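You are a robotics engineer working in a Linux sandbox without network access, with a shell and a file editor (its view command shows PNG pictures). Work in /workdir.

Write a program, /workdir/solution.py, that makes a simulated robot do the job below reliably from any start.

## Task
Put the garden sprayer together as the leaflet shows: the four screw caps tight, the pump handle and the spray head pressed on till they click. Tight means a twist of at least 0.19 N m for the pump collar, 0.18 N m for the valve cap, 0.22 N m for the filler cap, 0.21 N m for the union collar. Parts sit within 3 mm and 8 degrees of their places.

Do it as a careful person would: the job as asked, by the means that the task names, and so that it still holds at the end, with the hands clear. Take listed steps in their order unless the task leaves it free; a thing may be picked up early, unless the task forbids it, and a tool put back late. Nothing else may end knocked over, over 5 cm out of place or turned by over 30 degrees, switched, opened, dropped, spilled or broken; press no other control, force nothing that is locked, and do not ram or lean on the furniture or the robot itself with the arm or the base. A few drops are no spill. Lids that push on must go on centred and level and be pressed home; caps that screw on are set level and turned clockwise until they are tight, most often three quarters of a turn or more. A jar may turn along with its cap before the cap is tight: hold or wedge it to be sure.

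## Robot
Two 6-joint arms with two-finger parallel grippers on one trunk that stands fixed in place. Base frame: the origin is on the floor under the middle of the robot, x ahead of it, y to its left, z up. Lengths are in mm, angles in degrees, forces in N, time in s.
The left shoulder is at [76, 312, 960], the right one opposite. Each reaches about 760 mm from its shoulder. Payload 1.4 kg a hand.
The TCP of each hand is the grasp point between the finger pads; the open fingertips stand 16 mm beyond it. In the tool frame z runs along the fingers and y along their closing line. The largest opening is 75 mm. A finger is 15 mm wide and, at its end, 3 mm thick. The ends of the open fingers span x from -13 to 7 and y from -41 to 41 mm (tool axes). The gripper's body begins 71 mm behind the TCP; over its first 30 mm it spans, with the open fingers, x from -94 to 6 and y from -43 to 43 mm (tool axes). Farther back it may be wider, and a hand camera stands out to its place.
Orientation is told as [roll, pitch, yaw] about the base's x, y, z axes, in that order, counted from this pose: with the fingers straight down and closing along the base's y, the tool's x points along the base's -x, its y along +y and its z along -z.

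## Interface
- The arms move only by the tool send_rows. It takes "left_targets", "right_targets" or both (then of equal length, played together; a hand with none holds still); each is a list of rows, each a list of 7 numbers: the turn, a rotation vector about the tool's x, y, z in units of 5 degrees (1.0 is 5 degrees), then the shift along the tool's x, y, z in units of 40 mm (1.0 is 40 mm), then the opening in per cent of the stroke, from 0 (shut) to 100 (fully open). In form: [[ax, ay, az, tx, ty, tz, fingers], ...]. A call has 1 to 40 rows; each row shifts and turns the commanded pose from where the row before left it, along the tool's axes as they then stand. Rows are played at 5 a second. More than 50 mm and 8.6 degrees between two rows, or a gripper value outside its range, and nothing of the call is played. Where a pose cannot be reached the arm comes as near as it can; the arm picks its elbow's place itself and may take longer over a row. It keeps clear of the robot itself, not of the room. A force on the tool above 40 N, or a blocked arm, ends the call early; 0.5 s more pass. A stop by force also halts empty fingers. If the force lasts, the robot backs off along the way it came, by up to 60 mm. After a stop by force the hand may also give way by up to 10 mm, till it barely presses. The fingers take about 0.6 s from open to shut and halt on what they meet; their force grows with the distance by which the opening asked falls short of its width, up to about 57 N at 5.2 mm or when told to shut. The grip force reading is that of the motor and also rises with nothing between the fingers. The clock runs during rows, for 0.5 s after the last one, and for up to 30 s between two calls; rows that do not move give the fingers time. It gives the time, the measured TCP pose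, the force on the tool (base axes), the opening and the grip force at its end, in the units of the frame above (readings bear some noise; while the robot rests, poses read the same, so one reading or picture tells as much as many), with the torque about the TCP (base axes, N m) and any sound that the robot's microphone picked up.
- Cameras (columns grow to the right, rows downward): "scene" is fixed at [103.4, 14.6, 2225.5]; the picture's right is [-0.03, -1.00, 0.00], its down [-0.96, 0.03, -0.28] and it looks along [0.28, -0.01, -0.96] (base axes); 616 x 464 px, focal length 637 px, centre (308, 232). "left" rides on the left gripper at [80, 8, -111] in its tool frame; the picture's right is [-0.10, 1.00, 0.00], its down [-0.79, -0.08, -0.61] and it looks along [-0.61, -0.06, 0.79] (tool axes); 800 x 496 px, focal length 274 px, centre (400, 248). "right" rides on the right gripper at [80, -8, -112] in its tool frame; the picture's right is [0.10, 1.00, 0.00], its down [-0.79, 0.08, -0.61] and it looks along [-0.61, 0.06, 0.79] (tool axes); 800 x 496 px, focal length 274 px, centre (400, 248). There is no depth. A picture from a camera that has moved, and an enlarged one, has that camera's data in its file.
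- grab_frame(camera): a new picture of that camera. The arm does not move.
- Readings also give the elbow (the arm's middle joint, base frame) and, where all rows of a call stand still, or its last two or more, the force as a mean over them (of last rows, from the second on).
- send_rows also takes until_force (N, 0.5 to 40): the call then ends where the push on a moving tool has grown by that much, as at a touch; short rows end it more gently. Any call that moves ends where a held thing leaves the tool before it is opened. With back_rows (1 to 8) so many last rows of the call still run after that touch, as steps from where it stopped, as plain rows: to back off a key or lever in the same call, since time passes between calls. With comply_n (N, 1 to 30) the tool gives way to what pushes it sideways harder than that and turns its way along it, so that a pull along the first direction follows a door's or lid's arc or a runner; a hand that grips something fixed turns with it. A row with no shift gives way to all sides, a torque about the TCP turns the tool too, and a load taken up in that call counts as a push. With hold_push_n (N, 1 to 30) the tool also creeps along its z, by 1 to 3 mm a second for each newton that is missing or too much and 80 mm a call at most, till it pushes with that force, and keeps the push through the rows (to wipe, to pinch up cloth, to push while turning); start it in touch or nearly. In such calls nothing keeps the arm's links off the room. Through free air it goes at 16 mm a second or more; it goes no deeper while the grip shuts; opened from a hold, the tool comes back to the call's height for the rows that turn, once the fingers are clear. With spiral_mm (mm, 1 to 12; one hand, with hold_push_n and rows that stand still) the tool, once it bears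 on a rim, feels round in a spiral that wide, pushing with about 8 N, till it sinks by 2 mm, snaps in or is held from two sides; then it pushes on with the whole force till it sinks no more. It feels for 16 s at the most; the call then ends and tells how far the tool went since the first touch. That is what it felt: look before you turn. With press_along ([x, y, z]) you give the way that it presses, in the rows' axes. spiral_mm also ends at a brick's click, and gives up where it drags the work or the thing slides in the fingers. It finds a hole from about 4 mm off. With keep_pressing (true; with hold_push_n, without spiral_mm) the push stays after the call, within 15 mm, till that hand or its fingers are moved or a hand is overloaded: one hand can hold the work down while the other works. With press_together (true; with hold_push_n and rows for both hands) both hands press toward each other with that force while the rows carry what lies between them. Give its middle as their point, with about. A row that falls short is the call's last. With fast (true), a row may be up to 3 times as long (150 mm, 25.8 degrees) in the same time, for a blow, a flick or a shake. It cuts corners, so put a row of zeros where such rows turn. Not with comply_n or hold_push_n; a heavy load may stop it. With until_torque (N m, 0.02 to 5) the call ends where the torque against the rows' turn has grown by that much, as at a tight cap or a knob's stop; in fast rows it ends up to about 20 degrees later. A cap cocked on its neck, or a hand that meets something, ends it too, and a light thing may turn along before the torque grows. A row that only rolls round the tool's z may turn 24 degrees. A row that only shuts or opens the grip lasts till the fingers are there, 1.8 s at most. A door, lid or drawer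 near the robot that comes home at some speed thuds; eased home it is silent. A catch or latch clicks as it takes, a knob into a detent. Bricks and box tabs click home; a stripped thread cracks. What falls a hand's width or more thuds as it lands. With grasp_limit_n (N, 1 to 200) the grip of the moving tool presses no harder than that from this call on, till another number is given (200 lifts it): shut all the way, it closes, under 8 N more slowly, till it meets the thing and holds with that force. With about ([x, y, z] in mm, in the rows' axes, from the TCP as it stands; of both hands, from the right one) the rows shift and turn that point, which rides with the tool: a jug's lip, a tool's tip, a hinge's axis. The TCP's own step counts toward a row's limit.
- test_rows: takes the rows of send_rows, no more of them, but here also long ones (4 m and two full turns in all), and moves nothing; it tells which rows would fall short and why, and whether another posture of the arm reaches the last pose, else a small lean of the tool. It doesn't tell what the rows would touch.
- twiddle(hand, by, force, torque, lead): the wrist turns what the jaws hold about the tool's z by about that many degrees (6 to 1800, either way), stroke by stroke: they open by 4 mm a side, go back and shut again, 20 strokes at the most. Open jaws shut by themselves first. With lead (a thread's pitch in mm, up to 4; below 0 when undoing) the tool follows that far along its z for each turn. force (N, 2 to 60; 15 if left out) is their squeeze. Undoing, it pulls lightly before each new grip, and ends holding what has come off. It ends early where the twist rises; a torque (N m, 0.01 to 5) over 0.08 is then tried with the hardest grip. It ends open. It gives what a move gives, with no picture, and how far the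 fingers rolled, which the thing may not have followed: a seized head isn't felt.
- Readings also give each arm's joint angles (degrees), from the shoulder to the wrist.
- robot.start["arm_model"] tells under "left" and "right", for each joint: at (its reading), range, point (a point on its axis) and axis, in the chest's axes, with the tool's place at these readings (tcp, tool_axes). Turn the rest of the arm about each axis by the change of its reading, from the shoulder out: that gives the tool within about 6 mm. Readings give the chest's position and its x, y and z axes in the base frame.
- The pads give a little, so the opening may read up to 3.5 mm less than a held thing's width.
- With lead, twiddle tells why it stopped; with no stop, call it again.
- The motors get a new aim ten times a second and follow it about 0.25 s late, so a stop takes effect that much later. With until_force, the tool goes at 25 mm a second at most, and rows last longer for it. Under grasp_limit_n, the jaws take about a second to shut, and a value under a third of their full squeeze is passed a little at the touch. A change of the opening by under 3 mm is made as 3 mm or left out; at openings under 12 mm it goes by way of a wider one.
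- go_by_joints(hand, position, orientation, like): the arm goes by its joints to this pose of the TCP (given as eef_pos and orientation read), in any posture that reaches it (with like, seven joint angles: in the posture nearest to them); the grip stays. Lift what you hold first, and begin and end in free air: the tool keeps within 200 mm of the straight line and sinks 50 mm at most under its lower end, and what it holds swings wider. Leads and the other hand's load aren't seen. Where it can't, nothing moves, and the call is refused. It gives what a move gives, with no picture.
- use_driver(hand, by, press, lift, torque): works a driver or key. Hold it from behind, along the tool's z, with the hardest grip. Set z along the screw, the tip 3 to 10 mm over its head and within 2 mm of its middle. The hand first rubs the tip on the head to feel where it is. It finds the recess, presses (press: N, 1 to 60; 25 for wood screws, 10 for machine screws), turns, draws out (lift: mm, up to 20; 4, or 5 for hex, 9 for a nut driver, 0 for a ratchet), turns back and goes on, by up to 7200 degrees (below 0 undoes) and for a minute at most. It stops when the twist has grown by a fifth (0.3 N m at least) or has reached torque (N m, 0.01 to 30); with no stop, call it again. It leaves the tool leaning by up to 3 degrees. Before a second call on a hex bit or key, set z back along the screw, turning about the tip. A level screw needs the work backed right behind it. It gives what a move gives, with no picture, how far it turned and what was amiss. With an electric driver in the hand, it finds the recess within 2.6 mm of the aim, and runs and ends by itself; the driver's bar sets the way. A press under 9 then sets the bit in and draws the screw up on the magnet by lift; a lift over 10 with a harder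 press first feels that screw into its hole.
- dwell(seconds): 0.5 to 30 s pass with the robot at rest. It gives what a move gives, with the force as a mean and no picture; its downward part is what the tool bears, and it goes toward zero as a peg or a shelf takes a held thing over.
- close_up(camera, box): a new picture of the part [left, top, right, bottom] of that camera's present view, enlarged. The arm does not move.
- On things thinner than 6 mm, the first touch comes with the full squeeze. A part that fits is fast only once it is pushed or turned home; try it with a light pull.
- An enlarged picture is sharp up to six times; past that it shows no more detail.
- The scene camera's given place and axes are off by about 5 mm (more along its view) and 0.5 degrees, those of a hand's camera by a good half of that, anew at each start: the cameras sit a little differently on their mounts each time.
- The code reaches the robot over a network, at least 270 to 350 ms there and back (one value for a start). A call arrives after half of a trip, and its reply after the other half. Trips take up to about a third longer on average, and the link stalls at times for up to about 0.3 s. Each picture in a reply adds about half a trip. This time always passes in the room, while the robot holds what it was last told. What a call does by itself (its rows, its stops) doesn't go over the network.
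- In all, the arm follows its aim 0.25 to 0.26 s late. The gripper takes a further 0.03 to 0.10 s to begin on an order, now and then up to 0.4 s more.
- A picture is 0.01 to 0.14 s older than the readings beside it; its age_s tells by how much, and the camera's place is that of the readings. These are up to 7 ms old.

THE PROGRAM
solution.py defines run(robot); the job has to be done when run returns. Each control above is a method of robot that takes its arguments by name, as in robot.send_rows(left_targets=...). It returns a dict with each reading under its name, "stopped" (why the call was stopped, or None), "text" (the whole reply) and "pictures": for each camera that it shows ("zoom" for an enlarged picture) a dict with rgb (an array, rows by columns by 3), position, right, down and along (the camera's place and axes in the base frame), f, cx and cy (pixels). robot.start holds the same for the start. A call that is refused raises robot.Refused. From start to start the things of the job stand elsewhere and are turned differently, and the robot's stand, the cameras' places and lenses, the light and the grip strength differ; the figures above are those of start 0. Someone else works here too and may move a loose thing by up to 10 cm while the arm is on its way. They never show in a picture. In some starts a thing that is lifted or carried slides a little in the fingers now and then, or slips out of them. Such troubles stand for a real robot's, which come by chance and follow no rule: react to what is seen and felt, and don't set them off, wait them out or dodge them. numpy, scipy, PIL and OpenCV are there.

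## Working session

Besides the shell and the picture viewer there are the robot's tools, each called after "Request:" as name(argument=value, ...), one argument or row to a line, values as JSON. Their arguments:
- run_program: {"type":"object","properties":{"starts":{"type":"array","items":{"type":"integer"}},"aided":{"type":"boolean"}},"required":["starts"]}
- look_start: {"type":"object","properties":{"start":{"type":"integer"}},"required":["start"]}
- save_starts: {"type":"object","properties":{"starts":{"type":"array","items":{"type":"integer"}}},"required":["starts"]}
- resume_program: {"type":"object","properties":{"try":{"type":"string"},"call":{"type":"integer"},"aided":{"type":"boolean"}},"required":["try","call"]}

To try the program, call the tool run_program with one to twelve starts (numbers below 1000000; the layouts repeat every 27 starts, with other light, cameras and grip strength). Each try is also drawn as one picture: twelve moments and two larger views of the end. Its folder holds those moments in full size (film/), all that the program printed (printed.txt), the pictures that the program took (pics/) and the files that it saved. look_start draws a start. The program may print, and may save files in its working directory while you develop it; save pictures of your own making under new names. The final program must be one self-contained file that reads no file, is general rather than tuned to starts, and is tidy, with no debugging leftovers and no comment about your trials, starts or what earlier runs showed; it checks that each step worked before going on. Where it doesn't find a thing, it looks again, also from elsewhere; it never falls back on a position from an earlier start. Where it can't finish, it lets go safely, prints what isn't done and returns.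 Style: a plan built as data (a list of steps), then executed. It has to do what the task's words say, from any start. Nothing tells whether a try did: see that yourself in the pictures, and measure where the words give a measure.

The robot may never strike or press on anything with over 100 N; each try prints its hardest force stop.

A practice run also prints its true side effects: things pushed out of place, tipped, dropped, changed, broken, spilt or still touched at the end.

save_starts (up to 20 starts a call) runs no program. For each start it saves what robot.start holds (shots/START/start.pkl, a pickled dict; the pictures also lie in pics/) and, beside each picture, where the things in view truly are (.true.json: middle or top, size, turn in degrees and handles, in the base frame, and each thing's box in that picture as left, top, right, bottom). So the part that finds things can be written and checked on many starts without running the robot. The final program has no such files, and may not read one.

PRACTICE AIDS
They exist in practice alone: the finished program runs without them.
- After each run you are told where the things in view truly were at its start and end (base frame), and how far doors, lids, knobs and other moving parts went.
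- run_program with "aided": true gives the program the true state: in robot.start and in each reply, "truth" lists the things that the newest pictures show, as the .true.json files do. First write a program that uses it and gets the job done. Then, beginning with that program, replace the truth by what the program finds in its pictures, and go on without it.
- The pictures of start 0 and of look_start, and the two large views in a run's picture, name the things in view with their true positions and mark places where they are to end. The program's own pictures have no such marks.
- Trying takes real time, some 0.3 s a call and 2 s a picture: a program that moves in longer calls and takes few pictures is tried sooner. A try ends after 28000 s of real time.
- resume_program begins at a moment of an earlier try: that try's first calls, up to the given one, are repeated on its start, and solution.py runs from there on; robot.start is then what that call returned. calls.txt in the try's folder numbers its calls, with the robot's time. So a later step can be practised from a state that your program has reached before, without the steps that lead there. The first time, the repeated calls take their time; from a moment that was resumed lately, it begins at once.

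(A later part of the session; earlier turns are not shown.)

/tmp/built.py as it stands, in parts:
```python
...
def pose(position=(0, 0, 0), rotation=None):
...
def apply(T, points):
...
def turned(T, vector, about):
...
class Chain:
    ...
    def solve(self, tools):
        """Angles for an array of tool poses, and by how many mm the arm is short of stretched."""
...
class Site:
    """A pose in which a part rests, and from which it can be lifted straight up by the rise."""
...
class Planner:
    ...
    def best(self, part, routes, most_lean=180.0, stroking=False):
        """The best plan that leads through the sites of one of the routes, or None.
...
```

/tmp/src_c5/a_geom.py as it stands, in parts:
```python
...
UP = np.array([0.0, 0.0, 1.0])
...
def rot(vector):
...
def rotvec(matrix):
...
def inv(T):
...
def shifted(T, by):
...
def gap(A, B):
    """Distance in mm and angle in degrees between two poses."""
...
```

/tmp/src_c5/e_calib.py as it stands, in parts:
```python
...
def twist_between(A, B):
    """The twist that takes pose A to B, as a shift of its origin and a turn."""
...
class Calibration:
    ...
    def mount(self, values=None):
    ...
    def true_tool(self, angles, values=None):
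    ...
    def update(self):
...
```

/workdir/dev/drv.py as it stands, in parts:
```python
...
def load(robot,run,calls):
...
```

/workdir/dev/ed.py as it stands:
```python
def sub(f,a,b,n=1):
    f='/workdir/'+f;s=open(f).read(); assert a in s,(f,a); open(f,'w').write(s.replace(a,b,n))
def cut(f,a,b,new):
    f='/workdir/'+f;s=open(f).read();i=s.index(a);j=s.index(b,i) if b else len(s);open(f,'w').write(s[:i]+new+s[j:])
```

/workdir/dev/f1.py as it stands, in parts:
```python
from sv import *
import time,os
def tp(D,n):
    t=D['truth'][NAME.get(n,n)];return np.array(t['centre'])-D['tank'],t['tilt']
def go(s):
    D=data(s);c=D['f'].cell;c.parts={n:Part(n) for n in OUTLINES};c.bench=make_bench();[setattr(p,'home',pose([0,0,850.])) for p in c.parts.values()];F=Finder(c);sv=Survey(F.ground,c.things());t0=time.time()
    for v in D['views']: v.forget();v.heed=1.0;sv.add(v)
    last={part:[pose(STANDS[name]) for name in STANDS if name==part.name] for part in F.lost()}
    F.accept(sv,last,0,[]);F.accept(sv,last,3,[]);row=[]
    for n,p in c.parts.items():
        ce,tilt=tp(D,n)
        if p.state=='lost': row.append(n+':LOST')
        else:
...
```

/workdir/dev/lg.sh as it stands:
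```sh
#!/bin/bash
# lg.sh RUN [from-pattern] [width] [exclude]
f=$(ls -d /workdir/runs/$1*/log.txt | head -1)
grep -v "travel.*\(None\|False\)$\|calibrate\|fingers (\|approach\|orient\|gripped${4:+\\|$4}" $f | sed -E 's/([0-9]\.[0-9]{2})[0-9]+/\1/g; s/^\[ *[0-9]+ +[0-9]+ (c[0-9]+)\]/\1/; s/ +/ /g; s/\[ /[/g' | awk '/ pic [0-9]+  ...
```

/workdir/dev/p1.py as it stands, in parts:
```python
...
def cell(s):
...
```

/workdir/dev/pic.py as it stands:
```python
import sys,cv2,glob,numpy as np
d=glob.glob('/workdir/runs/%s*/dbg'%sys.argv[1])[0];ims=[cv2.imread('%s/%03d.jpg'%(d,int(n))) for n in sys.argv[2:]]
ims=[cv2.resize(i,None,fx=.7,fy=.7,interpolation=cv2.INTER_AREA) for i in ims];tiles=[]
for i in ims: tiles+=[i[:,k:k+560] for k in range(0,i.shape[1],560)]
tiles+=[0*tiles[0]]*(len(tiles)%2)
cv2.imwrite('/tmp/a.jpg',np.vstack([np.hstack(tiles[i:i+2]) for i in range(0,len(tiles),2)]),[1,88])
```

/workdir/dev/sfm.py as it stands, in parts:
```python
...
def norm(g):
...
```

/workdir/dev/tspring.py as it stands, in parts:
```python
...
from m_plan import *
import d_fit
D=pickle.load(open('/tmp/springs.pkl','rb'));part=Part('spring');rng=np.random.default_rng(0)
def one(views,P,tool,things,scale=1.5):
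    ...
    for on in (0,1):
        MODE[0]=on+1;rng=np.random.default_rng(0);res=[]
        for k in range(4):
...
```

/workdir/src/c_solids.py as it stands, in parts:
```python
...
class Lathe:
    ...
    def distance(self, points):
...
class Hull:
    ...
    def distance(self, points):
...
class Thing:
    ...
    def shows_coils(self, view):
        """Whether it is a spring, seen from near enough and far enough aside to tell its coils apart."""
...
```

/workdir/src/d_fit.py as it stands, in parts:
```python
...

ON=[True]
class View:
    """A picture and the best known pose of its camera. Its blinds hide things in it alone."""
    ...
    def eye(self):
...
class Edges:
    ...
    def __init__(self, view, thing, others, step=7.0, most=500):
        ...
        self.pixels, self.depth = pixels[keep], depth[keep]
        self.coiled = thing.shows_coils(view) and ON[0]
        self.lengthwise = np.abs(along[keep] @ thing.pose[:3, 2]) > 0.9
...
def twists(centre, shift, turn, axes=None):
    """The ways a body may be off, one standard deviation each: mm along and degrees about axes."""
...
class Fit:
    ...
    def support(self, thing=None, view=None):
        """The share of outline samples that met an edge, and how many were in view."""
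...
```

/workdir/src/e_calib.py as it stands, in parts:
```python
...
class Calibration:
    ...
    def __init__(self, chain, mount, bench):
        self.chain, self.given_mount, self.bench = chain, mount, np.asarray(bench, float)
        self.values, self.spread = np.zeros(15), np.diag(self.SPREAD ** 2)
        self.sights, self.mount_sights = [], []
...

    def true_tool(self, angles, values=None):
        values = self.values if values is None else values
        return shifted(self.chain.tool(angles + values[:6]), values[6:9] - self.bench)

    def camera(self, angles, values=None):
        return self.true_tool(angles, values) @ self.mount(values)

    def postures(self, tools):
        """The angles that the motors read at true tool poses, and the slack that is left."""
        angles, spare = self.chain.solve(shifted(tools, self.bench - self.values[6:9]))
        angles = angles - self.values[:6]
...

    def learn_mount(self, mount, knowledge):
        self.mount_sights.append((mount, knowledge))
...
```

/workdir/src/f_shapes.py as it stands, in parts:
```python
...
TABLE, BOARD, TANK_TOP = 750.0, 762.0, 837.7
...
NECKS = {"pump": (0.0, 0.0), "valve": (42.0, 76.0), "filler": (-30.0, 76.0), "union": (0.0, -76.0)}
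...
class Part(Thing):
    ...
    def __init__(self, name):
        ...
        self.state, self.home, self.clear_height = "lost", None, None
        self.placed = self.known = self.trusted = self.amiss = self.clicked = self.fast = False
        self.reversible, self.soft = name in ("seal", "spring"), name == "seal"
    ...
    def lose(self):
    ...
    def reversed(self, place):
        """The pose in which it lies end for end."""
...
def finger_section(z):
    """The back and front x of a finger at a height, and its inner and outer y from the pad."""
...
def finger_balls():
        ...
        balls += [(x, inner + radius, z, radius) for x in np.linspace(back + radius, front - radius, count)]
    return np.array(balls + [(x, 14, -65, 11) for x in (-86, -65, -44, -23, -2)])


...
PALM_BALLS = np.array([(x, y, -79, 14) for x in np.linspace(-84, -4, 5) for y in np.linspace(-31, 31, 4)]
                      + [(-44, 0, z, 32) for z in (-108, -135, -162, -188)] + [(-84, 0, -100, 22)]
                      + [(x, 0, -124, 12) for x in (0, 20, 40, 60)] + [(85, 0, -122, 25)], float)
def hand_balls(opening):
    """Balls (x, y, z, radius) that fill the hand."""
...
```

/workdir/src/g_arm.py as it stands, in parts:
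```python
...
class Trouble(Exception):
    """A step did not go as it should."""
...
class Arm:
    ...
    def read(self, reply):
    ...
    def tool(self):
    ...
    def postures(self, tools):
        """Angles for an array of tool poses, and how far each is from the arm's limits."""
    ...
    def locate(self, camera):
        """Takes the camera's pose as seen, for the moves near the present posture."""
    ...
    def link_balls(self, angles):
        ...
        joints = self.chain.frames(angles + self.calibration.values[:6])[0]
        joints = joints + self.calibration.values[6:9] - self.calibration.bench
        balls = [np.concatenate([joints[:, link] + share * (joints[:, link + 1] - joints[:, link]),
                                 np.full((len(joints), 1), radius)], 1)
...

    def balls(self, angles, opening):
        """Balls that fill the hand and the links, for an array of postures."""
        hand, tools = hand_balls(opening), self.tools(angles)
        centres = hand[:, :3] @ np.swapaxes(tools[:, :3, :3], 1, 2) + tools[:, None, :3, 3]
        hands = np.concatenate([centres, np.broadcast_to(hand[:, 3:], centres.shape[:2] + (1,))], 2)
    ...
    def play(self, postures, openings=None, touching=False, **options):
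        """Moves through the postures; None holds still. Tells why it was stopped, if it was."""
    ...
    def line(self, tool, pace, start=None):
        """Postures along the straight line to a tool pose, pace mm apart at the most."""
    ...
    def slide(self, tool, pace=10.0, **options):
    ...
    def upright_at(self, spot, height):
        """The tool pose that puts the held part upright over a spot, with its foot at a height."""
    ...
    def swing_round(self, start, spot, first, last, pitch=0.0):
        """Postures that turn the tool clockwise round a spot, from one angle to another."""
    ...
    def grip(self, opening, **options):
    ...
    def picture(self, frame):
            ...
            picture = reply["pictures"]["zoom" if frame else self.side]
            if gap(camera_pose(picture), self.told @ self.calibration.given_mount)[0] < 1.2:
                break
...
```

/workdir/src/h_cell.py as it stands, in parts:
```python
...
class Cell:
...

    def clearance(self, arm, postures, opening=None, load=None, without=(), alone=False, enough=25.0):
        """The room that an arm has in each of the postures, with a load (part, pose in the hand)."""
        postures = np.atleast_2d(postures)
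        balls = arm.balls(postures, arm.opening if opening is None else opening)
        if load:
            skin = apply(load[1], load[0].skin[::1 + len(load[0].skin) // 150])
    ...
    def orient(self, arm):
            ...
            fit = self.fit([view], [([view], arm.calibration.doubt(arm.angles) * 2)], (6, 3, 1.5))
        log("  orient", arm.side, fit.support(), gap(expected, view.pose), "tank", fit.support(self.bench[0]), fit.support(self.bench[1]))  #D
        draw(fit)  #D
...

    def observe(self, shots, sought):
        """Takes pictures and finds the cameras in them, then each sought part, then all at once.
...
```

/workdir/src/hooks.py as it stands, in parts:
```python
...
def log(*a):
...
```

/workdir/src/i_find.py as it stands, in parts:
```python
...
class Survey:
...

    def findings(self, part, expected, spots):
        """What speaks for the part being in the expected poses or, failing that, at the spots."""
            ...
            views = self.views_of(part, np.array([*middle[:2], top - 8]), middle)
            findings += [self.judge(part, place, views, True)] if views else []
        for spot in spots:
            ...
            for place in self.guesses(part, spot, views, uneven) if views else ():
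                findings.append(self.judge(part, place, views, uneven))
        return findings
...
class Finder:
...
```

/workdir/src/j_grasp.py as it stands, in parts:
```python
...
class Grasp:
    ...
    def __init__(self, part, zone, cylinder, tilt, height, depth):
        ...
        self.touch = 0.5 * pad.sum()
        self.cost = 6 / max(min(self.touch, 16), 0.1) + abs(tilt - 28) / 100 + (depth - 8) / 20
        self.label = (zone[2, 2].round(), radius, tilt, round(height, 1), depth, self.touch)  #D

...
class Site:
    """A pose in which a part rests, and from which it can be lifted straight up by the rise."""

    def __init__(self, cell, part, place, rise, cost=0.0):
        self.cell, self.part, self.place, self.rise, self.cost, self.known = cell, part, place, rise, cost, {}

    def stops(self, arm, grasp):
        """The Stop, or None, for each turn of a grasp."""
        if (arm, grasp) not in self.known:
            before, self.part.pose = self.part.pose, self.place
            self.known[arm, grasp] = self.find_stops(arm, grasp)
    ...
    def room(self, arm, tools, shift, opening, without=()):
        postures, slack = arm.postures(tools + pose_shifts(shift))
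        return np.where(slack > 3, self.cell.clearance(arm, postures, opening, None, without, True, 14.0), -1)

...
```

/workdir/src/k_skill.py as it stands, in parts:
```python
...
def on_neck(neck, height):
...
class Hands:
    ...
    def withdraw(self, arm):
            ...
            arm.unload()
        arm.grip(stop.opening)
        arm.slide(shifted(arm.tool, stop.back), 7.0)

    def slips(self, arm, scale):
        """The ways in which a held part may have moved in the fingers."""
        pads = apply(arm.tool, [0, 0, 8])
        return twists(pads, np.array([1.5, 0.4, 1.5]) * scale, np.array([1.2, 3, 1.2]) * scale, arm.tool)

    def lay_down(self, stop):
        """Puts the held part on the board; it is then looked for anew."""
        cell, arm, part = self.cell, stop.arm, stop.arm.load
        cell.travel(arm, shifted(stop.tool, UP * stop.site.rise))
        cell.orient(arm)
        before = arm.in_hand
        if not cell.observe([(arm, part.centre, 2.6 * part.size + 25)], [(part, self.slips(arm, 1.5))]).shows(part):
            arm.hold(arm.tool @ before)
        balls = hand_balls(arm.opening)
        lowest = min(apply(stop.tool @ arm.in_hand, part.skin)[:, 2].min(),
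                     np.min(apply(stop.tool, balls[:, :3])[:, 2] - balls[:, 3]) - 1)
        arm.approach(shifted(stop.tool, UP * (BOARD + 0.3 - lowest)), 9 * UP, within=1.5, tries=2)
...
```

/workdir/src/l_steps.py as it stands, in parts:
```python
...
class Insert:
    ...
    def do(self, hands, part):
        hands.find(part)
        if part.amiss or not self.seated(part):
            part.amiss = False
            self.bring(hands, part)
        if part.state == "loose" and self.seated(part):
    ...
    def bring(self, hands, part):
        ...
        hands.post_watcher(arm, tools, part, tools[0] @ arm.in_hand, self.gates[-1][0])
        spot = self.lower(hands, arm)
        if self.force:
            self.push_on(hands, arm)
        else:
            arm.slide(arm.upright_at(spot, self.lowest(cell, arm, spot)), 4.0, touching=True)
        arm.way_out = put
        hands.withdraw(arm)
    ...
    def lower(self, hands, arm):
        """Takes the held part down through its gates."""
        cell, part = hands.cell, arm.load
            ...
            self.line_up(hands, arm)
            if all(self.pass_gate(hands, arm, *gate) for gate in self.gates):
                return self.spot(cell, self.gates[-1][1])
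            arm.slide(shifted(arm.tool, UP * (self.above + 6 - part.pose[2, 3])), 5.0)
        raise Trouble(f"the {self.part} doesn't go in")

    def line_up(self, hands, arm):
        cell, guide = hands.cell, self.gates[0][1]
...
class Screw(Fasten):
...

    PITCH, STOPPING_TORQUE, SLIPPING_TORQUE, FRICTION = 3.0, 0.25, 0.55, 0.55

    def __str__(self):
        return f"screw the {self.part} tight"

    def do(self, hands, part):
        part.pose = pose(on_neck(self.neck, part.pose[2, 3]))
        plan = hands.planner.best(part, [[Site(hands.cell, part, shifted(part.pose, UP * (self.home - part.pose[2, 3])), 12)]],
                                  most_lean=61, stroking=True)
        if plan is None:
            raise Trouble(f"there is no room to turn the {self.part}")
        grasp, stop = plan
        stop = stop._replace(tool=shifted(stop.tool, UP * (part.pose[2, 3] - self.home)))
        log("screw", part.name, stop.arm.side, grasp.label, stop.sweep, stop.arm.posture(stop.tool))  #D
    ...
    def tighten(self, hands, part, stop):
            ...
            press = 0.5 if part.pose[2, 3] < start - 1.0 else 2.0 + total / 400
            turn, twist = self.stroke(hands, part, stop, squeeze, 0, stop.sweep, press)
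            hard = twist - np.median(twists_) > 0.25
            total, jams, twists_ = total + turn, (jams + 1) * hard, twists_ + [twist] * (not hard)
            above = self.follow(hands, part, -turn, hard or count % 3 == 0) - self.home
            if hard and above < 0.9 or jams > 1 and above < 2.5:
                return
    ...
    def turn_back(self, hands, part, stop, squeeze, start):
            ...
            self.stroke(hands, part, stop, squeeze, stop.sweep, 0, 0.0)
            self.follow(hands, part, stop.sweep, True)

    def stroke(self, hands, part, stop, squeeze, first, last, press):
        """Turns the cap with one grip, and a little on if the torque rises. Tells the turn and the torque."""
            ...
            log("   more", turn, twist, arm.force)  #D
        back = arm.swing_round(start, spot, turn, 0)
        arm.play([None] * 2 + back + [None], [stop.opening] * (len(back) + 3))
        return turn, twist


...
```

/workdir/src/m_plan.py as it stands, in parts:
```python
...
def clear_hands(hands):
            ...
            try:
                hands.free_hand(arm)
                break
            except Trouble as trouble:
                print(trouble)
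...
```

```bash
cd /workdir; cat > /tmp/t2.py <<'E'
import sys,pickle,os
sys.path.insert(0,'/workdir/src')
from m_plan import *
os.chdir('/tmp')
h=pickle.load(open('/workdir/runs/034_start140/state_c781.pkl','rb'));cell=h.cell;part=cell.parts['pump collar'];st=PLAN[16]
part.pose=pose(on_neck('pump',844))
grasp,stop=h.planner.best(part,[[Site(cell,part,part.pose,12)]],most_lean=61,stroking=True)
print(grasp.label,stop.sweep,stop.opening,stop.cost,NECKS)
for a in range(0,60,4):
    T=turned(stop.tool,-np.radians(a)*UP,0*UP);b=hand_balls(stop.opening);c=apply(T,b[:,:3]);o=[]
    for n in ('riser','union collar','filler cap'):
        d=cell.parts[n].distance(c,60.)-b[:,3];i=d.argmin();o+=[n,round(d[i],1),b[i]]
    print(a,*o)
E
python /tmp/t2.py; sed -n '/^def finger_outline/,$p' src/f_shapes.py
```

```text
(1.0, 28.85, 42, 34.8, 8, 16.5) 90.0 64.7 1.4918921697315153 {'pump': (0.0, 0.0), 'valve': (42.0, 76.0), 'filler': (-30.0, 76.0), 'union': (0.0, -76.0)}
0 riser 14.0 [ -4. -31. -79.  14.] union collar 28.0 [ -44.    0. -108.   32.] filler cap 28.0 [ -44.    0. -108.   32.]
4 riser 12.9 [ -4. -31. -79.  14.] union collar 28.0 [ -44.    0. -108.   32.] filler cap 28.0 [ -44.    0. -108.   32.]
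8 riser 11.1 [ -2.   -46.35 -65.    11.  ] union collar 28.0 [ -44.    0. -108.   32.] filler cap 28.0 [ -44.    0. -108.   32.]
12 riser 8.0 [ -2.   -46.35 -65.    11.  ] union collar 28.0 [ -44.    0. -108.   32.] filler cap 28.0 [ -44.    0. -108.   32.]
16 riser 5.4 [ -2.   -46.35 -65.    11.  ] union collar 28.0 [ -44.    0. -108.   32.] filler cap 28.0 [ -44.    0. -108.   32.]
20 riser 3.8 [ -2.   -46.35 -65.    11.  ] union collar 26.9 [  4.25 -36.86 -19.     3.75] filler cap 28.0 [ -44.    0. -108.   32.]
24 riser 2.4 [ -2.33 -44.76 -52.    10.33] union collar 25.5 [  4.25 -36.86 -19.     3.75] filler cap 27.3 [-4.98 33.83 14.6   1.48]
28 riser 1.4 [ -2.33 -44.76 -52.    10.33] union collar 24.5 [  4.25 -36.86 -19.     3.75] filler cap 26.7 [-4.98 33.83 14.6   1.48]
32 riser 1.6 [ -2.33 -44.76 -52.    10.33] union collar 23.7 [  4.25 -36.86 -19.     3.75] filler cap 26.2 [-1.15 33.83 14.6   1.48]
36 riser 2.9 [ -2.33 -44.76 -52.    10.33] union collar 22.8 [  5.21 -35.58 -11.     2.79] filler cap 25.9 [-1.15 33.83 14.6   1.48]
40 riser 5.2 [ -2.33 -44.76 -52.    10.33] union collar 22.3 [  5.21 -35.58 -11.     2.79] filler cap 25.4 [ 2.68 33.83 14.6   1.48]
44 riser 8.1 [ -2.33 -44.76 -52.    10.33] union collar 22.0 [  5.21 -35.58 -11.     2.79] filler cap 25.0 [ 6.52 33.83 14.6   1.48]
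48 riser 11.5 [ -2.33 -44.76 -52.    10.33] union collar 21.7 [  5.49 -35.02  -4.     2.51] filler cap 24.8 [ 6.52 33.83 14.6   1.48]
52 riser 15.2 [ -2.33 -44.76 -52.    10.33] union collar 21.7 [  5.49 -35.02  -4.     2.51] filler cap 24.9 [ 6.52 33.83 14.6   1.48]
56 riser 18.1 [-17.6  -44.76 -52.    10.33] union collar 21.9 [  5.49 -35.02  -4.     2.51] filler cap 25.0 [ 6.3  34.05 11.    1.7 ]
def finger_outline(opening):
    """The fingers' edges that the hand's own camera sees against the background."""
    lines = [[(7.7, 2.15, 9.8), (8.4, 5.97, -14.2)], [(8.5, 9.23, -23.2), (9.7, 20.73, -53.2)],
             [(6.7, 0.2, 12.8), (6.7, 2.0, 12.8)]]
    if opening > 50:
        lines.append([(-8.3, -0.33, 9.8), (-45.3, 2.49, -26.2)])
    lines = np.array(lines) + [0, opening / 2, 0]
    return Thing("fingers", [Lines(np.vstack([lines, lines * [1, -1, 1]]), [1, 0, 0], OUTLINE)])
```

```bash
cd /workdir/dev; python - <<'E'
from ed import *
# spring edges: drop the switch
sub('src/d_fit.py','ON=[True]\n','')
sub('src/d_fit.py','thing.shows_coils(view) and ON[0]','thing.shows_coils(view)')
# hand corners
sub('src/f_shapes.py','''    return np.array(balls + [(x, 14, -65, 11) for x in (-86, -65, -44, -23, -2)])
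''','''    balls += [(7, finger_section(z)[3] - 2, z, 2.5) for z in range(-28, -68, -6)]
    return np.array(balls + [(x, 14, -65, 11) for x in (-86, -65, -44, -23, -2)])
''')
sub('src/f_shapes.py','''                      + [(-44, 0, z, 32)''','''                      + [(3, y, z, 6) for y in (-38, 38) for z in (-74, -85)]
                      + [(-44, 0, z, 32)''')
# unsteady
sub('src/g_arm.py','''self.calibration.given_mount)[0] < 1.2:''','''self.calibration.given_mount)[0] < 2.4:''')
# bench as a pose
sub('src/e_calib.py','''        self.chain, self.given_mount, self.bench = chain, mount, np.asarray(bench, float)
''','''        self.chain, self.given_mount, self.bench = chain, mount, pose(bench)
''')
sub('src/e_calib.py','''    def true_tool(self, angles, values=None):
        values = self.values if values is None else values
        return shifted(self.chain.tool(angles + values[:6]), values[6:9] - self.bench)

    def camera(self, angles, values=None):
        return self.true_tool(angles, values) @ self.mount(values)
''','''    def stand(self, values=None):
        """The pose of the arm's base frame in the bench's."""
        return inv(self.bench) @ pose((self.values if values is None else values)[6:9])

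    def camera(self, angles, values=None):
        values = self.values if values is None else values
        return self.stand(values) @ self.chain.tool(angles + values[:6]) @ self.mount(values)
''')
sub('src/e_calib.py','''self.chain.solve(shifted(tools, self.bench - self.values[6:9]))''','''self.chain.solve(inv(self.stand()) @ tools)''')
sub('src/e_calib.py','''    def learn_mount(self''','''    def follow(self, move):
        """Takes note that the bench has been moved. The earlier pictures no longer tell just where it stands."""
        self.bench = self.bench @ move
        self.sights = [(angles, inv(move) @ camera, knowledge / 10) for angles, camera, knowledge in self.sights]
        self.update()

    def learn_mount(self''')
sub('src/g_arm.py','''        joints = joints + self.calibration.values[6:9] - self.calibration.bench
''','''        joints = apply(self.calibration.stand(), joints)
''')
sub('src/h_cell.py','''        log("  orient", arm.side,''','''        if fit.support()[0] < 0.45 and fit.support()[1] > 200:
            fit = self.find_moved_bench(arm, view) or fit
        log("  orient", arm.side,''')
sub('src/h_cell.py','''    def observe(self, shots, sought):''','''    def find_moved_bench(self, arm, view):
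        """Looks in a view for the board having slid on the table. Tells the fit if it has."""
        expected = view.pose = arm.calibration.camera(arm.angles)
        slides, ways = twists(0 * UP, [40, 40, 0], [0, 0, 6]), arm.calibration.doubt(arm.angles)
        search([view], self.bench, slides, [view], count=12000)
        self.fit([view], [([view], np.hstack([slides / 8, ways]))], (8, 4))
        fit = self.fit([view], [([view], ways * 2)], (3, 1.5))
        move = expected @ inv(view.pose)
        move = pose(move[:3, 3] * [1, 1, 0], rot(rotvec(move[:3, :3]) * UP))
        log("  BENCH?", fit.support(), move[:3, 3], gap(move, np.eye(4)))  #D
        if fit.support()[0] < 0.6 or fit.support()[1] < 200:
            return None
        if np.linalg.norm(move[:3, 3]) > 10:
            print("The board has moved.")
            for each in self.arms:
                each.calibration.follow(move)
                each.locate(each.calibration.camera(each.angles))
            for thing in [self.surroundings] + [p for p in self.parts.values() if apply(p.pose, p.skin)[:, 2].min() < BOARD - 5]:
                thing.pose = inv(move) @ thing.pose
        return fit

    def observe(self, shots, sought):''')
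# flips
sub('src/i_find.py','''    def findings(self, part, expected, spots):''','''    def either_way(self, part, place, views, rough):
        """The finding for a pose or, as a cap looks much the same end for end, for the reversed one."""
        finding = self.judge(part, place, views, rough)
        if finding.surplus < -0.1 or part.reversible or not part.round:
            return finding
        return max(finding, self.judge(part, part.reversed(finding.pose), views, True), key=lambda found: found.evidence)

    def findings(self, part, expected, spots):''')
sub('src/i_find.py','''findings += [self.judge(part, place, views, True)] if views else []''','''findings += [self.either_way(part, place, views, True)] if views else []''')
sub('src/i_find.py','''findings.append(self.judge(part, place, views, uneven))''','''findings.append(self.either_way(part, place, views, uneven))''')
# grasp cost for thin parts, wary sites
sub('src/j_grasp.py','''        self.cost = 6 / max(min(self.touch, 16), 0.1) + abs(tilt - 28) / 100 + (depth - 8) / 20
''','''        hidden_foot = (radius < 8) * max(11 - height - line[pad].min(initial=0), 0)
        self.cost = 6 / max(min(self.touch, 16), 0.1) + abs(tilt - 28) / 100 + (depth - 8) / 20 + hidden_foot / 15
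''')
sub('src/j_grasp.py','''    """A pose in which a part rests, and from which it can be lifted straight up by the rise."""

    def __init__(self, cell, part, place, rise, cost=0.0):
        self.cell, self.part, self.place, self.rise, self.cost, self.known = cell, part, place, rise, cost, {}
''','''    """A pose in which a part rests, and from which it can be lifted straight up by the rise.

    The hand needs more room there, by the share of doubt of each mm from its fingertips.
    """

    def __init__(self, cell, part, place, rise, cost=0.0, doubt=0.0):
        self.cell, self.part, self.place, self.rise, self.cost, self.doubt = cell, part, place, rise, cost, doubt
        self.known = {}
''')
sub('src/j_grasp.py','''self.cell.clearance(arm, postures, opening, None, without, True, 14.0), -1)''','''self.cell.clearance(arm, postures, opening, None, without, True, 14.0, self.doubt), -1)''')
sub('src/h_cell.py','''without=(), alone=False, enough=25.0):''','''without=(), alone=False, enough=25.0, doubt=0.0):''')
sub('src/h_cell.py','''        balls = arm.balls(postures, arm.opening if opening is None else opening)
''','''        balls = arm.balls(postures, arm.opening if opening is None else opening, doubt)
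''')
sub('src/g_arm.py','''    def balls(self, angles, opening):
        """Balls that fill the hand and the links, for an array of postures."""
        hand, tools = hand_balls(opening), self.tools(angles)
''','''    def balls(self, angles, opening, doubt=0.0):
        """Balls that fill the hand and the links, for an array of postures."""
        hand, tools = hand_balls(opening), self.tools(angles)
        hand[:, 3] += doubt * np.clip(-hand[:, 2], 0, 100)
''')
# descent check
sub('src/l_steps.py','''        spot = self.lower(hands, arm)
        if self.force:
            self.push_on(hands, arm)
        else:
            arm.slide(arm.upright_at(spot, self.lowest(cell, arm, spot)), 4.0, touching=True)
''','''        self.lower(hands, arm)
        if self.force:
            self.push_on(hands, arm)
''')
sub('src/l_steps.py','''        """Takes the held part down through its gates."""''','''        """Takes the held part down through its gates and, unless it is a tight one, on to where it is let go."""''')
sub('src/l_steps.py','''            if all(self.pass_gate(hands, arm, *gate) for gate in self.gates):
                return self.spot(cell, self.gates[-1][1])
''','''            if all(self.pass_gate(hands, arm, *gate) for gate in self.gates) and (self.force or self.sink(cell, arm)):
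                return
''')
sub('src/l_steps.py','''    def line_up(self, hands, arm):''','''    def sink(self, cell, arm):
        """Goes down in growing stages. A part that jams shows by holding the soft arm back."""
        spot, stage = self.spot(cell, self.gates[-1][1]), 6.0
        height, lowest = arm.load.pose[2, 3], self.lowest(cell, arm, spot)
        while True:
            height, stage = max(height - stage, lowest), stage * 1.4
            arm.slide(arm.upright_at(spot, height), 4.0, touching=True)
            log("  sink", height, arm.load.pose[:3, 3] - spot - height * UP, arm.force)  #D
            if arm.load.pose[2, 3] > max(height + 3.5, lowest + 6):
                log(" blocked sinking", height)  #D
                return False
            if height == lowest:
                return True

    def line_up(self, hands, arm):''')
sub('src/l_steps.py','''        if part.amiss or not self.seated(part):
            part.amiss = False
''','''        if part.threaded and not self.seated(part):
            part.lose()
            raise Trouble(f"the {part.name} isn't seen on its thread")
        if part.amiss or not self.seated(part):
            part.amiss = False
''')
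sub('src/f_shapes.py','self.amiss = self.clicked','self.amiss = self.threaded = self.clicked')
# screw
sub('src/l_steps.py','''    PITCH, STOPPING_TORQUE, SLIPPING_TORQUE, FRICTION = 3.0, 0.25, 0.55, 0.55
''','''    PITCH, FRICTION = 3.0, 0.55
    STOPPING_TORQUE, SLIPPING_TORQUE, CATCHING_TORQUE = 0.25, 0.55, 0.35
''')
sub('src/l_steps.py','''        plan = hands.planner.best(part, [[Site(hands.cell, part, shifted(part.pose, UP * (self.home - part.pose[2, 3])), 12)]],
                                  most_lean=61, stroking=True)
        if plan is None:
''','''        sites = [[Site(hands.cell, part, pose(on_neck(self.neck, self.home)), 12, cost, doubt)]
                 for cost, doubt in ((0, 0.07), (0.5, 0.035), (1.5, 0))]
        plan = hands.planner.best(part, sites, most_lean=61, stroking=True)
        if plan is None:
''')
sub('src/l_steps.py','''            turn, twist = self.stroke(hands, part, stop, squeeze, 0, stop.sweep, press)
''','''            turn, twist = self.stroke(hands, part, stop, squeeze, 0, stop.sweep, press)
            stop = self.swing_back(part, stop, turn)
''')
sub('src/l_steps.py','''            if hard and above < 0.9 or''','''            part.threaded = part.pose[2, 3] < start - 1.5
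            if hard and above < 0.9 or''')
sub('src/l_steps.py','''            self.follow(hands, part, stop.sweep, True)
''','''            self.follow(hands, part, stop.sweep, True)
        part.threaded = False
''')
sub('src/l_steps.py','''        back = arm.swing_round(start, spot, turn, 0)
        arm.play([None] * 2 + back + [None], [stop.opening] * (len(back) + 3))
        return turn, twist
''','''        arm.grip(stop.opening)
        return turn, twist

    def swing_back(self, part, stop, turn):
        """Takes the open hand back for the next stroke. If it catches on the way, the strokes get shorter."""
        arm, spot = stop.arm, on_neck(self.neck, 0)
        start = shifted(stop.tool, UP * part.pose[2, 3])
        if not arm.play(arm.swing_round(start, spot, turn, 0) + [None], until_torque=self.CATCHING_TORQUE):
            return stop
        caught = -np.degrees(twist_between(start, arm.tool)[5])
        clear = np.clip(caught + 15, 0, stop.sweep)
        log(" CAUGHT at", caught)  #D
        arm.play(arm.swing_round(start, spot, caught, clear) + [None])
        turn = -np.radians(clear) * UP
        arm.way_out = stop._replace(tool=turned(stop.tool, turn, spot), back=rot(turn) @ stop.back, sweep=stop.sweep - clear)
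        if arm.way_out.sweep < 20:
            raise Trouble(f"the hand catches on something beside the {self.part}")
        return arm.way_out
''')
sub('src/m_plan.py','''                hands.free_hand(arm)
''','''                hands.free_hand(arm)
                hands.cell.orient(arm)
''')
E
cd /workdir; sed -n '/^def apply/,/^def /p;/^def pose(/,/^def /p' src/a_geom.py; sed -i 's/^import d_fit$//; s/MODE\[0\]=on+1;/MODE[0]=1;/' dev/tspring.py; python -c "
import sys;sys.path.insert(0,'src');import m_plan"; python - <<'E'
import re
s=open('/tmp/t2.py').read()
s=s.replace("part.pose=pose(","for a in cell.arms: a.calibration.bench=pose(a.calibration.bench)\npart.pose=pose(",1)
s=s[:s.index('grasp,stop=')]+'''
import time
for k in (10,12,14,16):
    st=PLAN[k];part=cell.parts[st.part];part.pose=pose(on_neck(st.neck,st.home))
    later=[cell.parts[s.part] for s in PLAN[k+1:17] if isinstance(s,Insert)]
    for p in later: p.state='lost'
    for doubt in (0,.035,.07):
        t=time.time();pl=h.planner.best(part,[[Site(cell,part,part.pose,12,0,doubt)]],most_lean=61,stroking=True)
        print(st.part,doubt,pl and (pl[0].label,pl[1].arm.side,pl[1].sweep,pl[1].opening,round(pl[0].cost+pl[1].cost,2)),round(time.time()-t,1))
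    for p in later: p.state='fitted'
'''
open('/tmp/t2.py','w').write(s)
E
python /tmp/t2.py
```

```text
def pose(position=(0, 0, 0), rotation=None):
    T = np.eye(4)
    T[:3, 3] = position
    if rotation is not None:
        T[:3, :3] = rotation
    return T


def inv(T):
def apply(T, points):
    return np.asarray(points, float) @ T[:3, :3].T + T[:3, 3]


def shifted(T, by):
filler cap 0 ((1.0, 21.95, 42, 11.7, 8, 20.5), 'left', 100.0, 55.9, 1.67) 3.5
filler cap 0.035 ((1.0, 21.95, 42, 11.7, 8, 20.5), 'left', 100.0, 55.9, 1.67) 3.8
filler cap 0.07 ((1.0, 21.95, 42, 11.7, 8, 20.5), 'left', 100.0, 55.9, 1.67) 3.9
valve cap 0 ((1.0, 15.9, 42, 18.0, 8, 16.0), 'left', 70.0, 43.8, 2.06) 2.5
valve cap 0.035 ((1.0, 15.9, 42, 18.0, 8, 16.0), 'left', 70.0, 43.8, 2.06) 2.5
valve cap 0.07 ((1.0, 15.9, 42, 18.0, 8, 16.0), 'left', 70.0, 43.8, 2.06) 2.5
union collar 0 ((1.0, 16.45, 42, 15.4, 8, 25.5), 'right', 90.0, 44.9, 1.73) 5.2
union collar 0.035 ((1.0, 16.45, 42, 15.4, 8, 25.5), 'right', 90.0, 44.9, 1.73) 4.9
union collar 0.07 ((1.0, 16.45, 42, 15.4, 8, 25.5), 'right', 90.0, 44.9, 1.73) 4.4
pump collar 0 ((1.0, 28.85, 50, 34.8, 8, 16.0), 'left', 70.0, 69.7, 2.06) 5.1
pump collar 0.035 ((1.0, 28.85, 50, 34.8, 8, 16.0), 'left', 70.0, 69.7, 2.06) 5.1
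pump collar 0.07 ((1.0, 28.85, 50, 34.8, 8, 16.0), 'left', 70.0, 69.7, 2.06) 5.0
```

```bash
cd /workdir/dev; python - <<'E'
from ed import *
sub('src/l_steps.py','''        sites = [[Site(hands.cell, part, pose(on_neck(self.neck, self.home)), 12, cost, doubt)]
                 for cost, doubt in ((0, 0.07), (0.5, 0.035), (1.5, 0))]
        plan = hands.planner.best(part, sites, most_lean=61, stroking=True)
        if plan is None:
            raise Trouble(f"there is no room to turn the {self.part}")
        grasp, stop = plan
''','''        grasp, stop = self.plan(hands, part)
''')
sub('src/l_steps.py','''        return f"screw the {self.part} tight"
''','''        return f"screw the {self.part} tight"

    def plan(self, hands, part):
        for doubt in (0.07, 0.02):
            site = Site(hands.cell, part, pose(on_neck(self.neck, self.home)), 12, doubt=doubt)
            plan = hands.planner.best(part, [[site]], most_lean=61, stroking=True)
            if plan:
                return plan
        raise Trouble(f"there is no room to turn the {self.part}")
''')
E
cd /workdir; rm -rf runs/031_start1*/pics runs/035* runs/036* runs/033*; cat solution.py
```

```text
import sys; sys.path.insert(0,'/workdir/dev')
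from drv import go
def run(robot): go(robot,draw=True)
```

Request:
run_program(
  starts=[166,175],
)

```text
start 166: the program ran to its end; ended at 2184 s after 959 calls; force stops 0; side effects: gs head is still touched; picture: runs/037_start166/film.png
truly, at the start (base frame, mm): neck seal middle [434.0, 192.0, 766.0], turned 82.0 degrees; pump barrel middle [544.0, 30.0, 808.0], turned 101.0 degrees; piston rod middle [610.0, 62.0, 832.0], turned -90.0 degrees; guide bush middle [367.0, -79.0, 770.0], turned -63.0 degrees; valve pin middle [367.0, -29.0, 786.0], turned -15.0 degrees; valve spring middle [392.0, 13.0, 772.0], turned 10.0 degrees; filler sieve middle [374.0, -238.0, 783.0], turned -114.0 degrees; dip tube middle [610.0, -323.0, 811.0], turned -90.0 degrees; brass riser middle [555.0, -284.0, 793.0], turned -98.0 degrees; pump collar middle [525.0, 132.0, 783.0], turned -90.0 degrees; pump handle middle [359.0, 72.0, 777.0], turned -54.0 degrees; valve cap middle [350.0, 136.0, 775.0], turned 92.0 degrees; filler cap middle [348.0, -296.0, 774.0], turned 91.0 degrees; union collar middle [436.0, -294.0, 778.0], turned 75.0 degrees; spray head middle [465.0, -451.0, 770.0], turned 111.0 degrees; sprayer tank middle [550.0, -133.0, 809.0], turned -90.0 degrees
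truly, at the end (base frame, mm): piston rod middle [548.0, -132.0, 854.0], turned -104.0 degrees; valve pin middle [592.0, -56.0, 864.0], turned -25.0 degrees; brass riser middle [550.0, -208.0, 889.0], turned -93.0 degrees; pump collar middle [549.0, -132.0, 865.0], turned -110.0 degrees; pump handle middle [359.0, 72.0, 777.0], turned -54.0 degrees; valve cap middle [592.0, -56.0, 857.0], turned 40.0 degrees; filler cap middle [520.0, -56.0, 854.0], turned 24.0 degrees; union collar middle [549.0, -208.0, 860.0], turned 66.0 degrees; spray head middle [371.0, -390.0, 941.0], turned 163.0 degrees; sprayer tank middle [549.0, -132.0, 809.0], turned -90.0 degrees; red tea towel middle [671.0, 474.0, 782.0], its own corners [[624.0, 604.0, 751.0], [653.0, 445.0, 751.0], [719.0, 421.0, 757.0], [688.0, 540.0, 815.0]], 14% lying open; garden sprayer board middle [595.0, -133.0, 773.0], turned -90.0 degrees; green tube middle [432.0, -734.0, 754.0]; green plug middle [538.0, -704.0, 756.0], turned -90.0 degrees
fit the spring: the spring isn't where it was
fit the head: the head sits badly in the hand
the right arm has no free way
the right arm has no free way
the right arm has no free way
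Not done: fit the head; press the head on; fit the handle; press the handle on

start 175: the program ran to its end; ended at 2292 s after 1029 calls; force stops 0; side effects: none; picture: runs/037_start175/film.png
truly, at the start (base frame, mm): neck seal middle [342.0, 119.0, 768.0], turned -73.0 degrees; pump barrel middle [654.0, 253.0, 808.0], turned -150.0 degrees; piston rod middle [610.0, 162.0, 832.0], turned -90.0 degrees; guide bush middle [396.0, 5.0, 770.0], turned -142.0 degrees; valve pin middle [436.0, 87.0, 786.0], turned -168.0 degrees; valve spring middle [404.0, 113.0, 772.0], turned -168.0 degrees; filler sieve middle [423.0, -66.0, 783.0], turned -19.0 degrees; dip tube middle [610.0, -223.0, 811.0], turned -90.0 degrees; brass riser middle [644.0, -318.0, 793.0], turned 43.0 degrees; pump collar middle [539.0, 260.0, 783.0], turned 115.0 degrees; pump handle middle [452.0, 268.0, 777.0], turned 6.0 degrees; valve cap middle [364.0, 186.0, 775.0], turned 42.0 degrees; filler cap middle [508.0, -182.0, 774.0], turned -140.0 degrees; union collar middle [567.0, -261.0, 778.0], turned 96.0 degrees; spray head middle [431.0, -289.0, 773.0], turned -34.0 degrees; green tube middle [431.0, -634.0, 754.0]
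truly, at the end (base frame, mm): piston rod middle [551.0, -32.0, 854.0], turned -111.0 degrees; guide bush middle [551.0, -33.0, 873.0], turned -158.0 degrees; valve pin middle [593.0, 43.0, 864.0], turned -171.0 degrees; brass riser middle [550.0, -109.0, 889.0], turned 63.0 degrees; pump collar middle [550.0, -33.0, 865.0], turned 95.0 degrees; pump handle middle [551.0, -32.0, 923.0], turned -19.0 degrees; valve cap middle [592.0, 43.0, 857.0], turned 12.0 degrees; filler cap middle [520.0, 43.0, 854.0], turned -131.0 degrees; union collar middle [550.0, -109.0, 860.0], turned 96.0 degrees; spray head middle [550.0, -135.0, 923.0], turned -90.0 degrees; green tube middle [431.0, -634.0, 754.0]; green plug middle [537.0, -604.0, 756.0], turned -90.0 degrees; green plug middle [537.0, -664.0, 756.0], turned -90.0 degrees; red tea towel middle [671.0, 574.0, 782.0], its own corners [[624.0, 704.0, 751.0], [654.0, 545.0, 751.0], [719.0, 521.0, 757.0], [688.0, 640.0, 815.0]], 14% lying open; sprayer tank middle [550.0, -33.0, 809.0], turned -90.0 degrees; red tube middle [431.0, -760.0, 754.0]
The sprayer is put together.
```

```bash
cd /workdir; dev/lg.sh 037_start166 "STEP 17" 170 | sed -n 1,40p; grep -h "BENCH\|CAUGHT\|blocked\|unsteady" runs/037*/log.txt | cut -c1-140; dev/lg.sh 037_start166 "STEP 4" 150 | sed -n 1,26p
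```

```text
c929 STEP 17 fit the head
c929 head right (0.0, 6.05, -60, 39.0, 11, 15.5) 0.62 28 [-17.64 40.1 81.86 46.02 -12.61 47.76]
c934 look head (0.84, 124) [0.82 -3.52 0.94] 0.79 nudge (1.58, 0.35) #218
c936 look head (0.93, 106) [0.12 0.11 -0.02] 2.08 nudge (1.83, 0.38) #219
c937 at grasp [-0.55 0.6 0.19 -0.09 0.26 0.21]
c945 sight (0.66, 160) (0.91, 79) off [-3.08 14.35 936.96] guide [0.89 0.33] lean [6.06 1.25] F [1.7 0.3 -0.8] hand [-26.23 -29.43 40.5 ] #222
c949 sight (0.68, 164) (0.92, 79) off [-3.01 15.25 937.34] guide [0.93 0.3 ] lean [6.33 1.81] F [1.7 0.3 -0.8] hand [-25.76 -29.14 41.4 ] #225
c953 sight (0.91, 161) (0.92, 79) off [-2.27 13.85 938.65] guide [0.98 0.26] lean [14. 5.28] F [1.7 0.3 -0.8] hand [-27.03 -27.99 40.67] #228
c953 TROUBLE fit the head : the head sits badly in the hand
c959 END 218 MB #229
[ 269  80 c192]  blocked at 855.0
[ 541 135 c383]  blocked sinking 863.87
[ 563 138 c397]  blocked sinking 863.66
[ 583 142 c408]  blocked sinking 863.9
[1019 198 c626]   unsteady (3.307832172719326, 0.5388212905526737)
[1084 200 c655]   unsteady (2.464795322554271, 0.37490401228370523)
c234 STEP 4 fit the spring
c234 spring right (1.0, 6.2, 50, 19.7, 8, 9.0) 0.52 28 [45.51 31.23 115.63 -18.88 -4.78 -0.42]
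c238 look spring (0.59, 112) [-5.73 -5.75 0.5 ] 0.49 nudge (2.09, 0.36) #72
c238 TROUBLE fit the spring : the spring isn't where it was
c240 STEP 4 fit the spring #74
c241 inspect spring [-159. 147. 767.87]
c247 finding spring [-158.97 147. 772.24] 0.18 [7.34 0.53 0.51 30.72] True #76
c247 spring right (1.0, 6.2, 50, 19.7, 8, 9.0) 0.52 28 [45.9 30.87 115.93 -18.74 -4.97 -0.1 ]
c251 look spring (0.58, 112) [-3.98 -5.06 0.63] 0.23 nudge (1.71, 0.27) #78
c253 look spring (0.91, 92) [0.85 -1.08 -0.38] 0.41 nudge (2.91, 0.33) #79
c253 at grasp [-0.58 0.91 0.52 -0.08 -0.59 0.24]
c261 sight (0.51, 66) (0.94, 97) off [-2.55 -3.5 899.94] guide [-0. 0.57] lean [4.91 -5.36] F [-4.6 -1.3 -0.7] hand [15.63 -0.88 20.53] #82
c265 sight (0.77, 71) (0.95, 97) off [4.34 0.8 899.11] guide [-0.02 0.56] lean [5. -5.2] F [-4.6 -1.3 -0.7] hand [10.92 -0.55 27.25] #85
c269 sight (0.67, 85) (0.94, 96) off [-0.32 1.34 890.52] guide [-0.27 0.45] lean [-0.06 0.05] F [0.1 0.8 1.2] hand [10.84 -0.55 27.46] #86
c272 sight (0.69, 86) None off [0.3 -0.37 882.95] guide None lean [-0.21 0.33] F [0.5 0.1 1.4] hand [10.91 -0.7 27.27] #87
c273 sink 876.95 [0.82 -0.81 -0.14] [0. -0.3 2. ]
c274 sink 868.55 [-0.04 0.43 0.44] [-1. -0.8 1.6]
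c275 sink 856.79 [0.59 -1.39 -1.07] [-0.3 -0.4 1.2]
c276 sink 856.7 [-0.32 0.49 -1. ] [3.9 1.4 -0.4]
c280 measure spring (0.63, 61) [1.86 1.11 845.35] 5.05 117.29 #88
c280 STEP 5 fit the barrel
c280 barrel right (1.0, 22.9, 50, 88.8, 8, 9.0) 0.52 28 [35.21 41.82 74.26 11.77 -0.85 -3.34]
c284 look barrel (0.97, 152) [-1.2 -0.41 0.59] 0.2 nudge (1.90, 0.40) #90
c286 look barrel (0.83, 161) [1.12 0.52 -0.32] 0.18 nudge (1.08, 0.43) #91
c286 at grasp [-0.05 -0.82 -0.3 -0.12 0.12 0.18]
c294 sight (0.87, 286) (0.64, 79) off [-3.58 -1.81 874.33] guide [0.09 0.33] lean [-0.02 -0.62] F [1.4 0. -0.9] hand [70.36 0.44 64.56] #94
```

```bash
cd /workdir; python dev/pic.py 037_start166 219 222 228; grep -h " sink \|STEP" runs/037_start166/log.txt runs/037_start175/log.txt | sed 's/^\[[^]]*\]//; s/ \+/ /g' | awk '/STEP/{printf "\n%s:", $5; next}{gsub(/[][]/," "); printf " %.0f(%.1f,%.1f,%.1f)", $2,$3,$4,$5}' | grep "(" | cut -c1-330
```

```text
sieve: 843(0.0,-0.2,0.8) 834(0.3,-0.1,0.7) 822(-0.3,-0.5,-0.1) 818(0.2,-0.3,0.5)
seal: 852(0.7,0.4,1.8)
pin: 843(-0.3,0.8,-0.6) 843(-0.4,0.5,-0.7)
dip: 844(0.4,0.8,0.7) 835(0.5,0.1,0.7) 824(0.7,0.2,-0.6) 807(0.5,0.2,0.2) 784(0.2,0.1,0.4) 769(0.2,0.2,0.2)
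spring: 877(0.8,-0.8,-0.1) 869(-0.0,0.4,0.4) 857(0.6,-1.4,-1.1) 857(-0.3,0.5,-1.0)
barrel: 841(0.2,-0.4,0.3) 833(-0.3,-0.4,0.2) 821(-0.5,-0.5,1.1) 805(0.1,-0.3,0.1) 782(0.1,-0.3,0.3) 780(0.8,-0.0,0.5)
riser: 858(-0.3,0.2,0.8)
rod: 864(1.4,-2.3,4.6) 864(4.1,-3.7,5.7) 864(2.8,-2.1,5.1) 862(-0.0,-0.5,0.4) 854(0.3,-0.7,0.0) 842(0.0,-0.4,0.4) 826(0.1,-0.4,0.6) 803(-0.4,-0.4,0.2) 784(-0.4,-0.1,0.6)
bush: 865(0.8,0.1,0.1)
filler: 851(-0.6,-0.3,-0.4) 851(-0.5,-0.3,-0.1)
valve: 854(-0.4,-0.0,-0.8) 853(-0.9,-0.1,-0.8)
union: 857(0.3,-0.4,-1.0) 853(0.1,0.5,0.1)
pump: 861(-1.1,0.0,-1.5) 853(-0.5,-0.9,-0.4) 853(-0.1,-0.3,-0.1)
sieve: 841(-0.6,-0.4,0.2) 833(-0.2,0.7,0.5) 821(0.1,-0.4,0.2) 818(0.5,0.4,0.1)
seal: 852(0.1,0.5,0.6)
pin: 844(0.4,0.1,-0.3) 843(0.6,0.1,0.2)
dip: 846(-0.6,0.3,0.2) 837(0.1,-0.4,0.4) 826(0.2,0.8,1.0) 809(0.8,0.4,1.1) 786(0.5,0.2,1.3) 769(0.7,0.3,1.7)
spring: 877(-0.1,-0.0,-0.8) 868(0.1,-0.1,-0.2) 857(-0.3,0.1,-1.2) 857(-0.4,0.1,-1.1)
barrel: 841(0.3,-0.1,0.2) 833(-0.2,0.3,-0.4) 821(0.7,-0.3,-0.2) 805(0.3,-0.1,-0.3) 782(0.8,-0.3,0.5) 780(0.5,-0.1,0.4)
riser: 858(0.6,-0.5,0.5)
rod: 864(0.7,0.5,1.1) 855(0.3,1.1,-1.4) 844(0.2,0.3,-0.1) 827(0.3,0.3,-1.3) 804(0.4,0.2,-0.6) 784(2.1,-0.9,1.8)
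bush: 865(0.1,0.0,0.4)
filler: 851(-0.3,-0.2,0.5) 851(-0.6,-0.4,0.2)
valve: 856(0.0,0.2,1.1) 853(-0.5,-0.4,0.8)
union: 859(0.7,-0.8,0.2) 853(0.4,-1.1,-0.3)
pump: 861(0.3,0.0,-0.8) 853(-0.7,0.7,-0.6) 853(-0.2,0.4,0.0)
handle: 914(0.6,-0.1,0.2) 910(0.6,-0.1,0.7)
```

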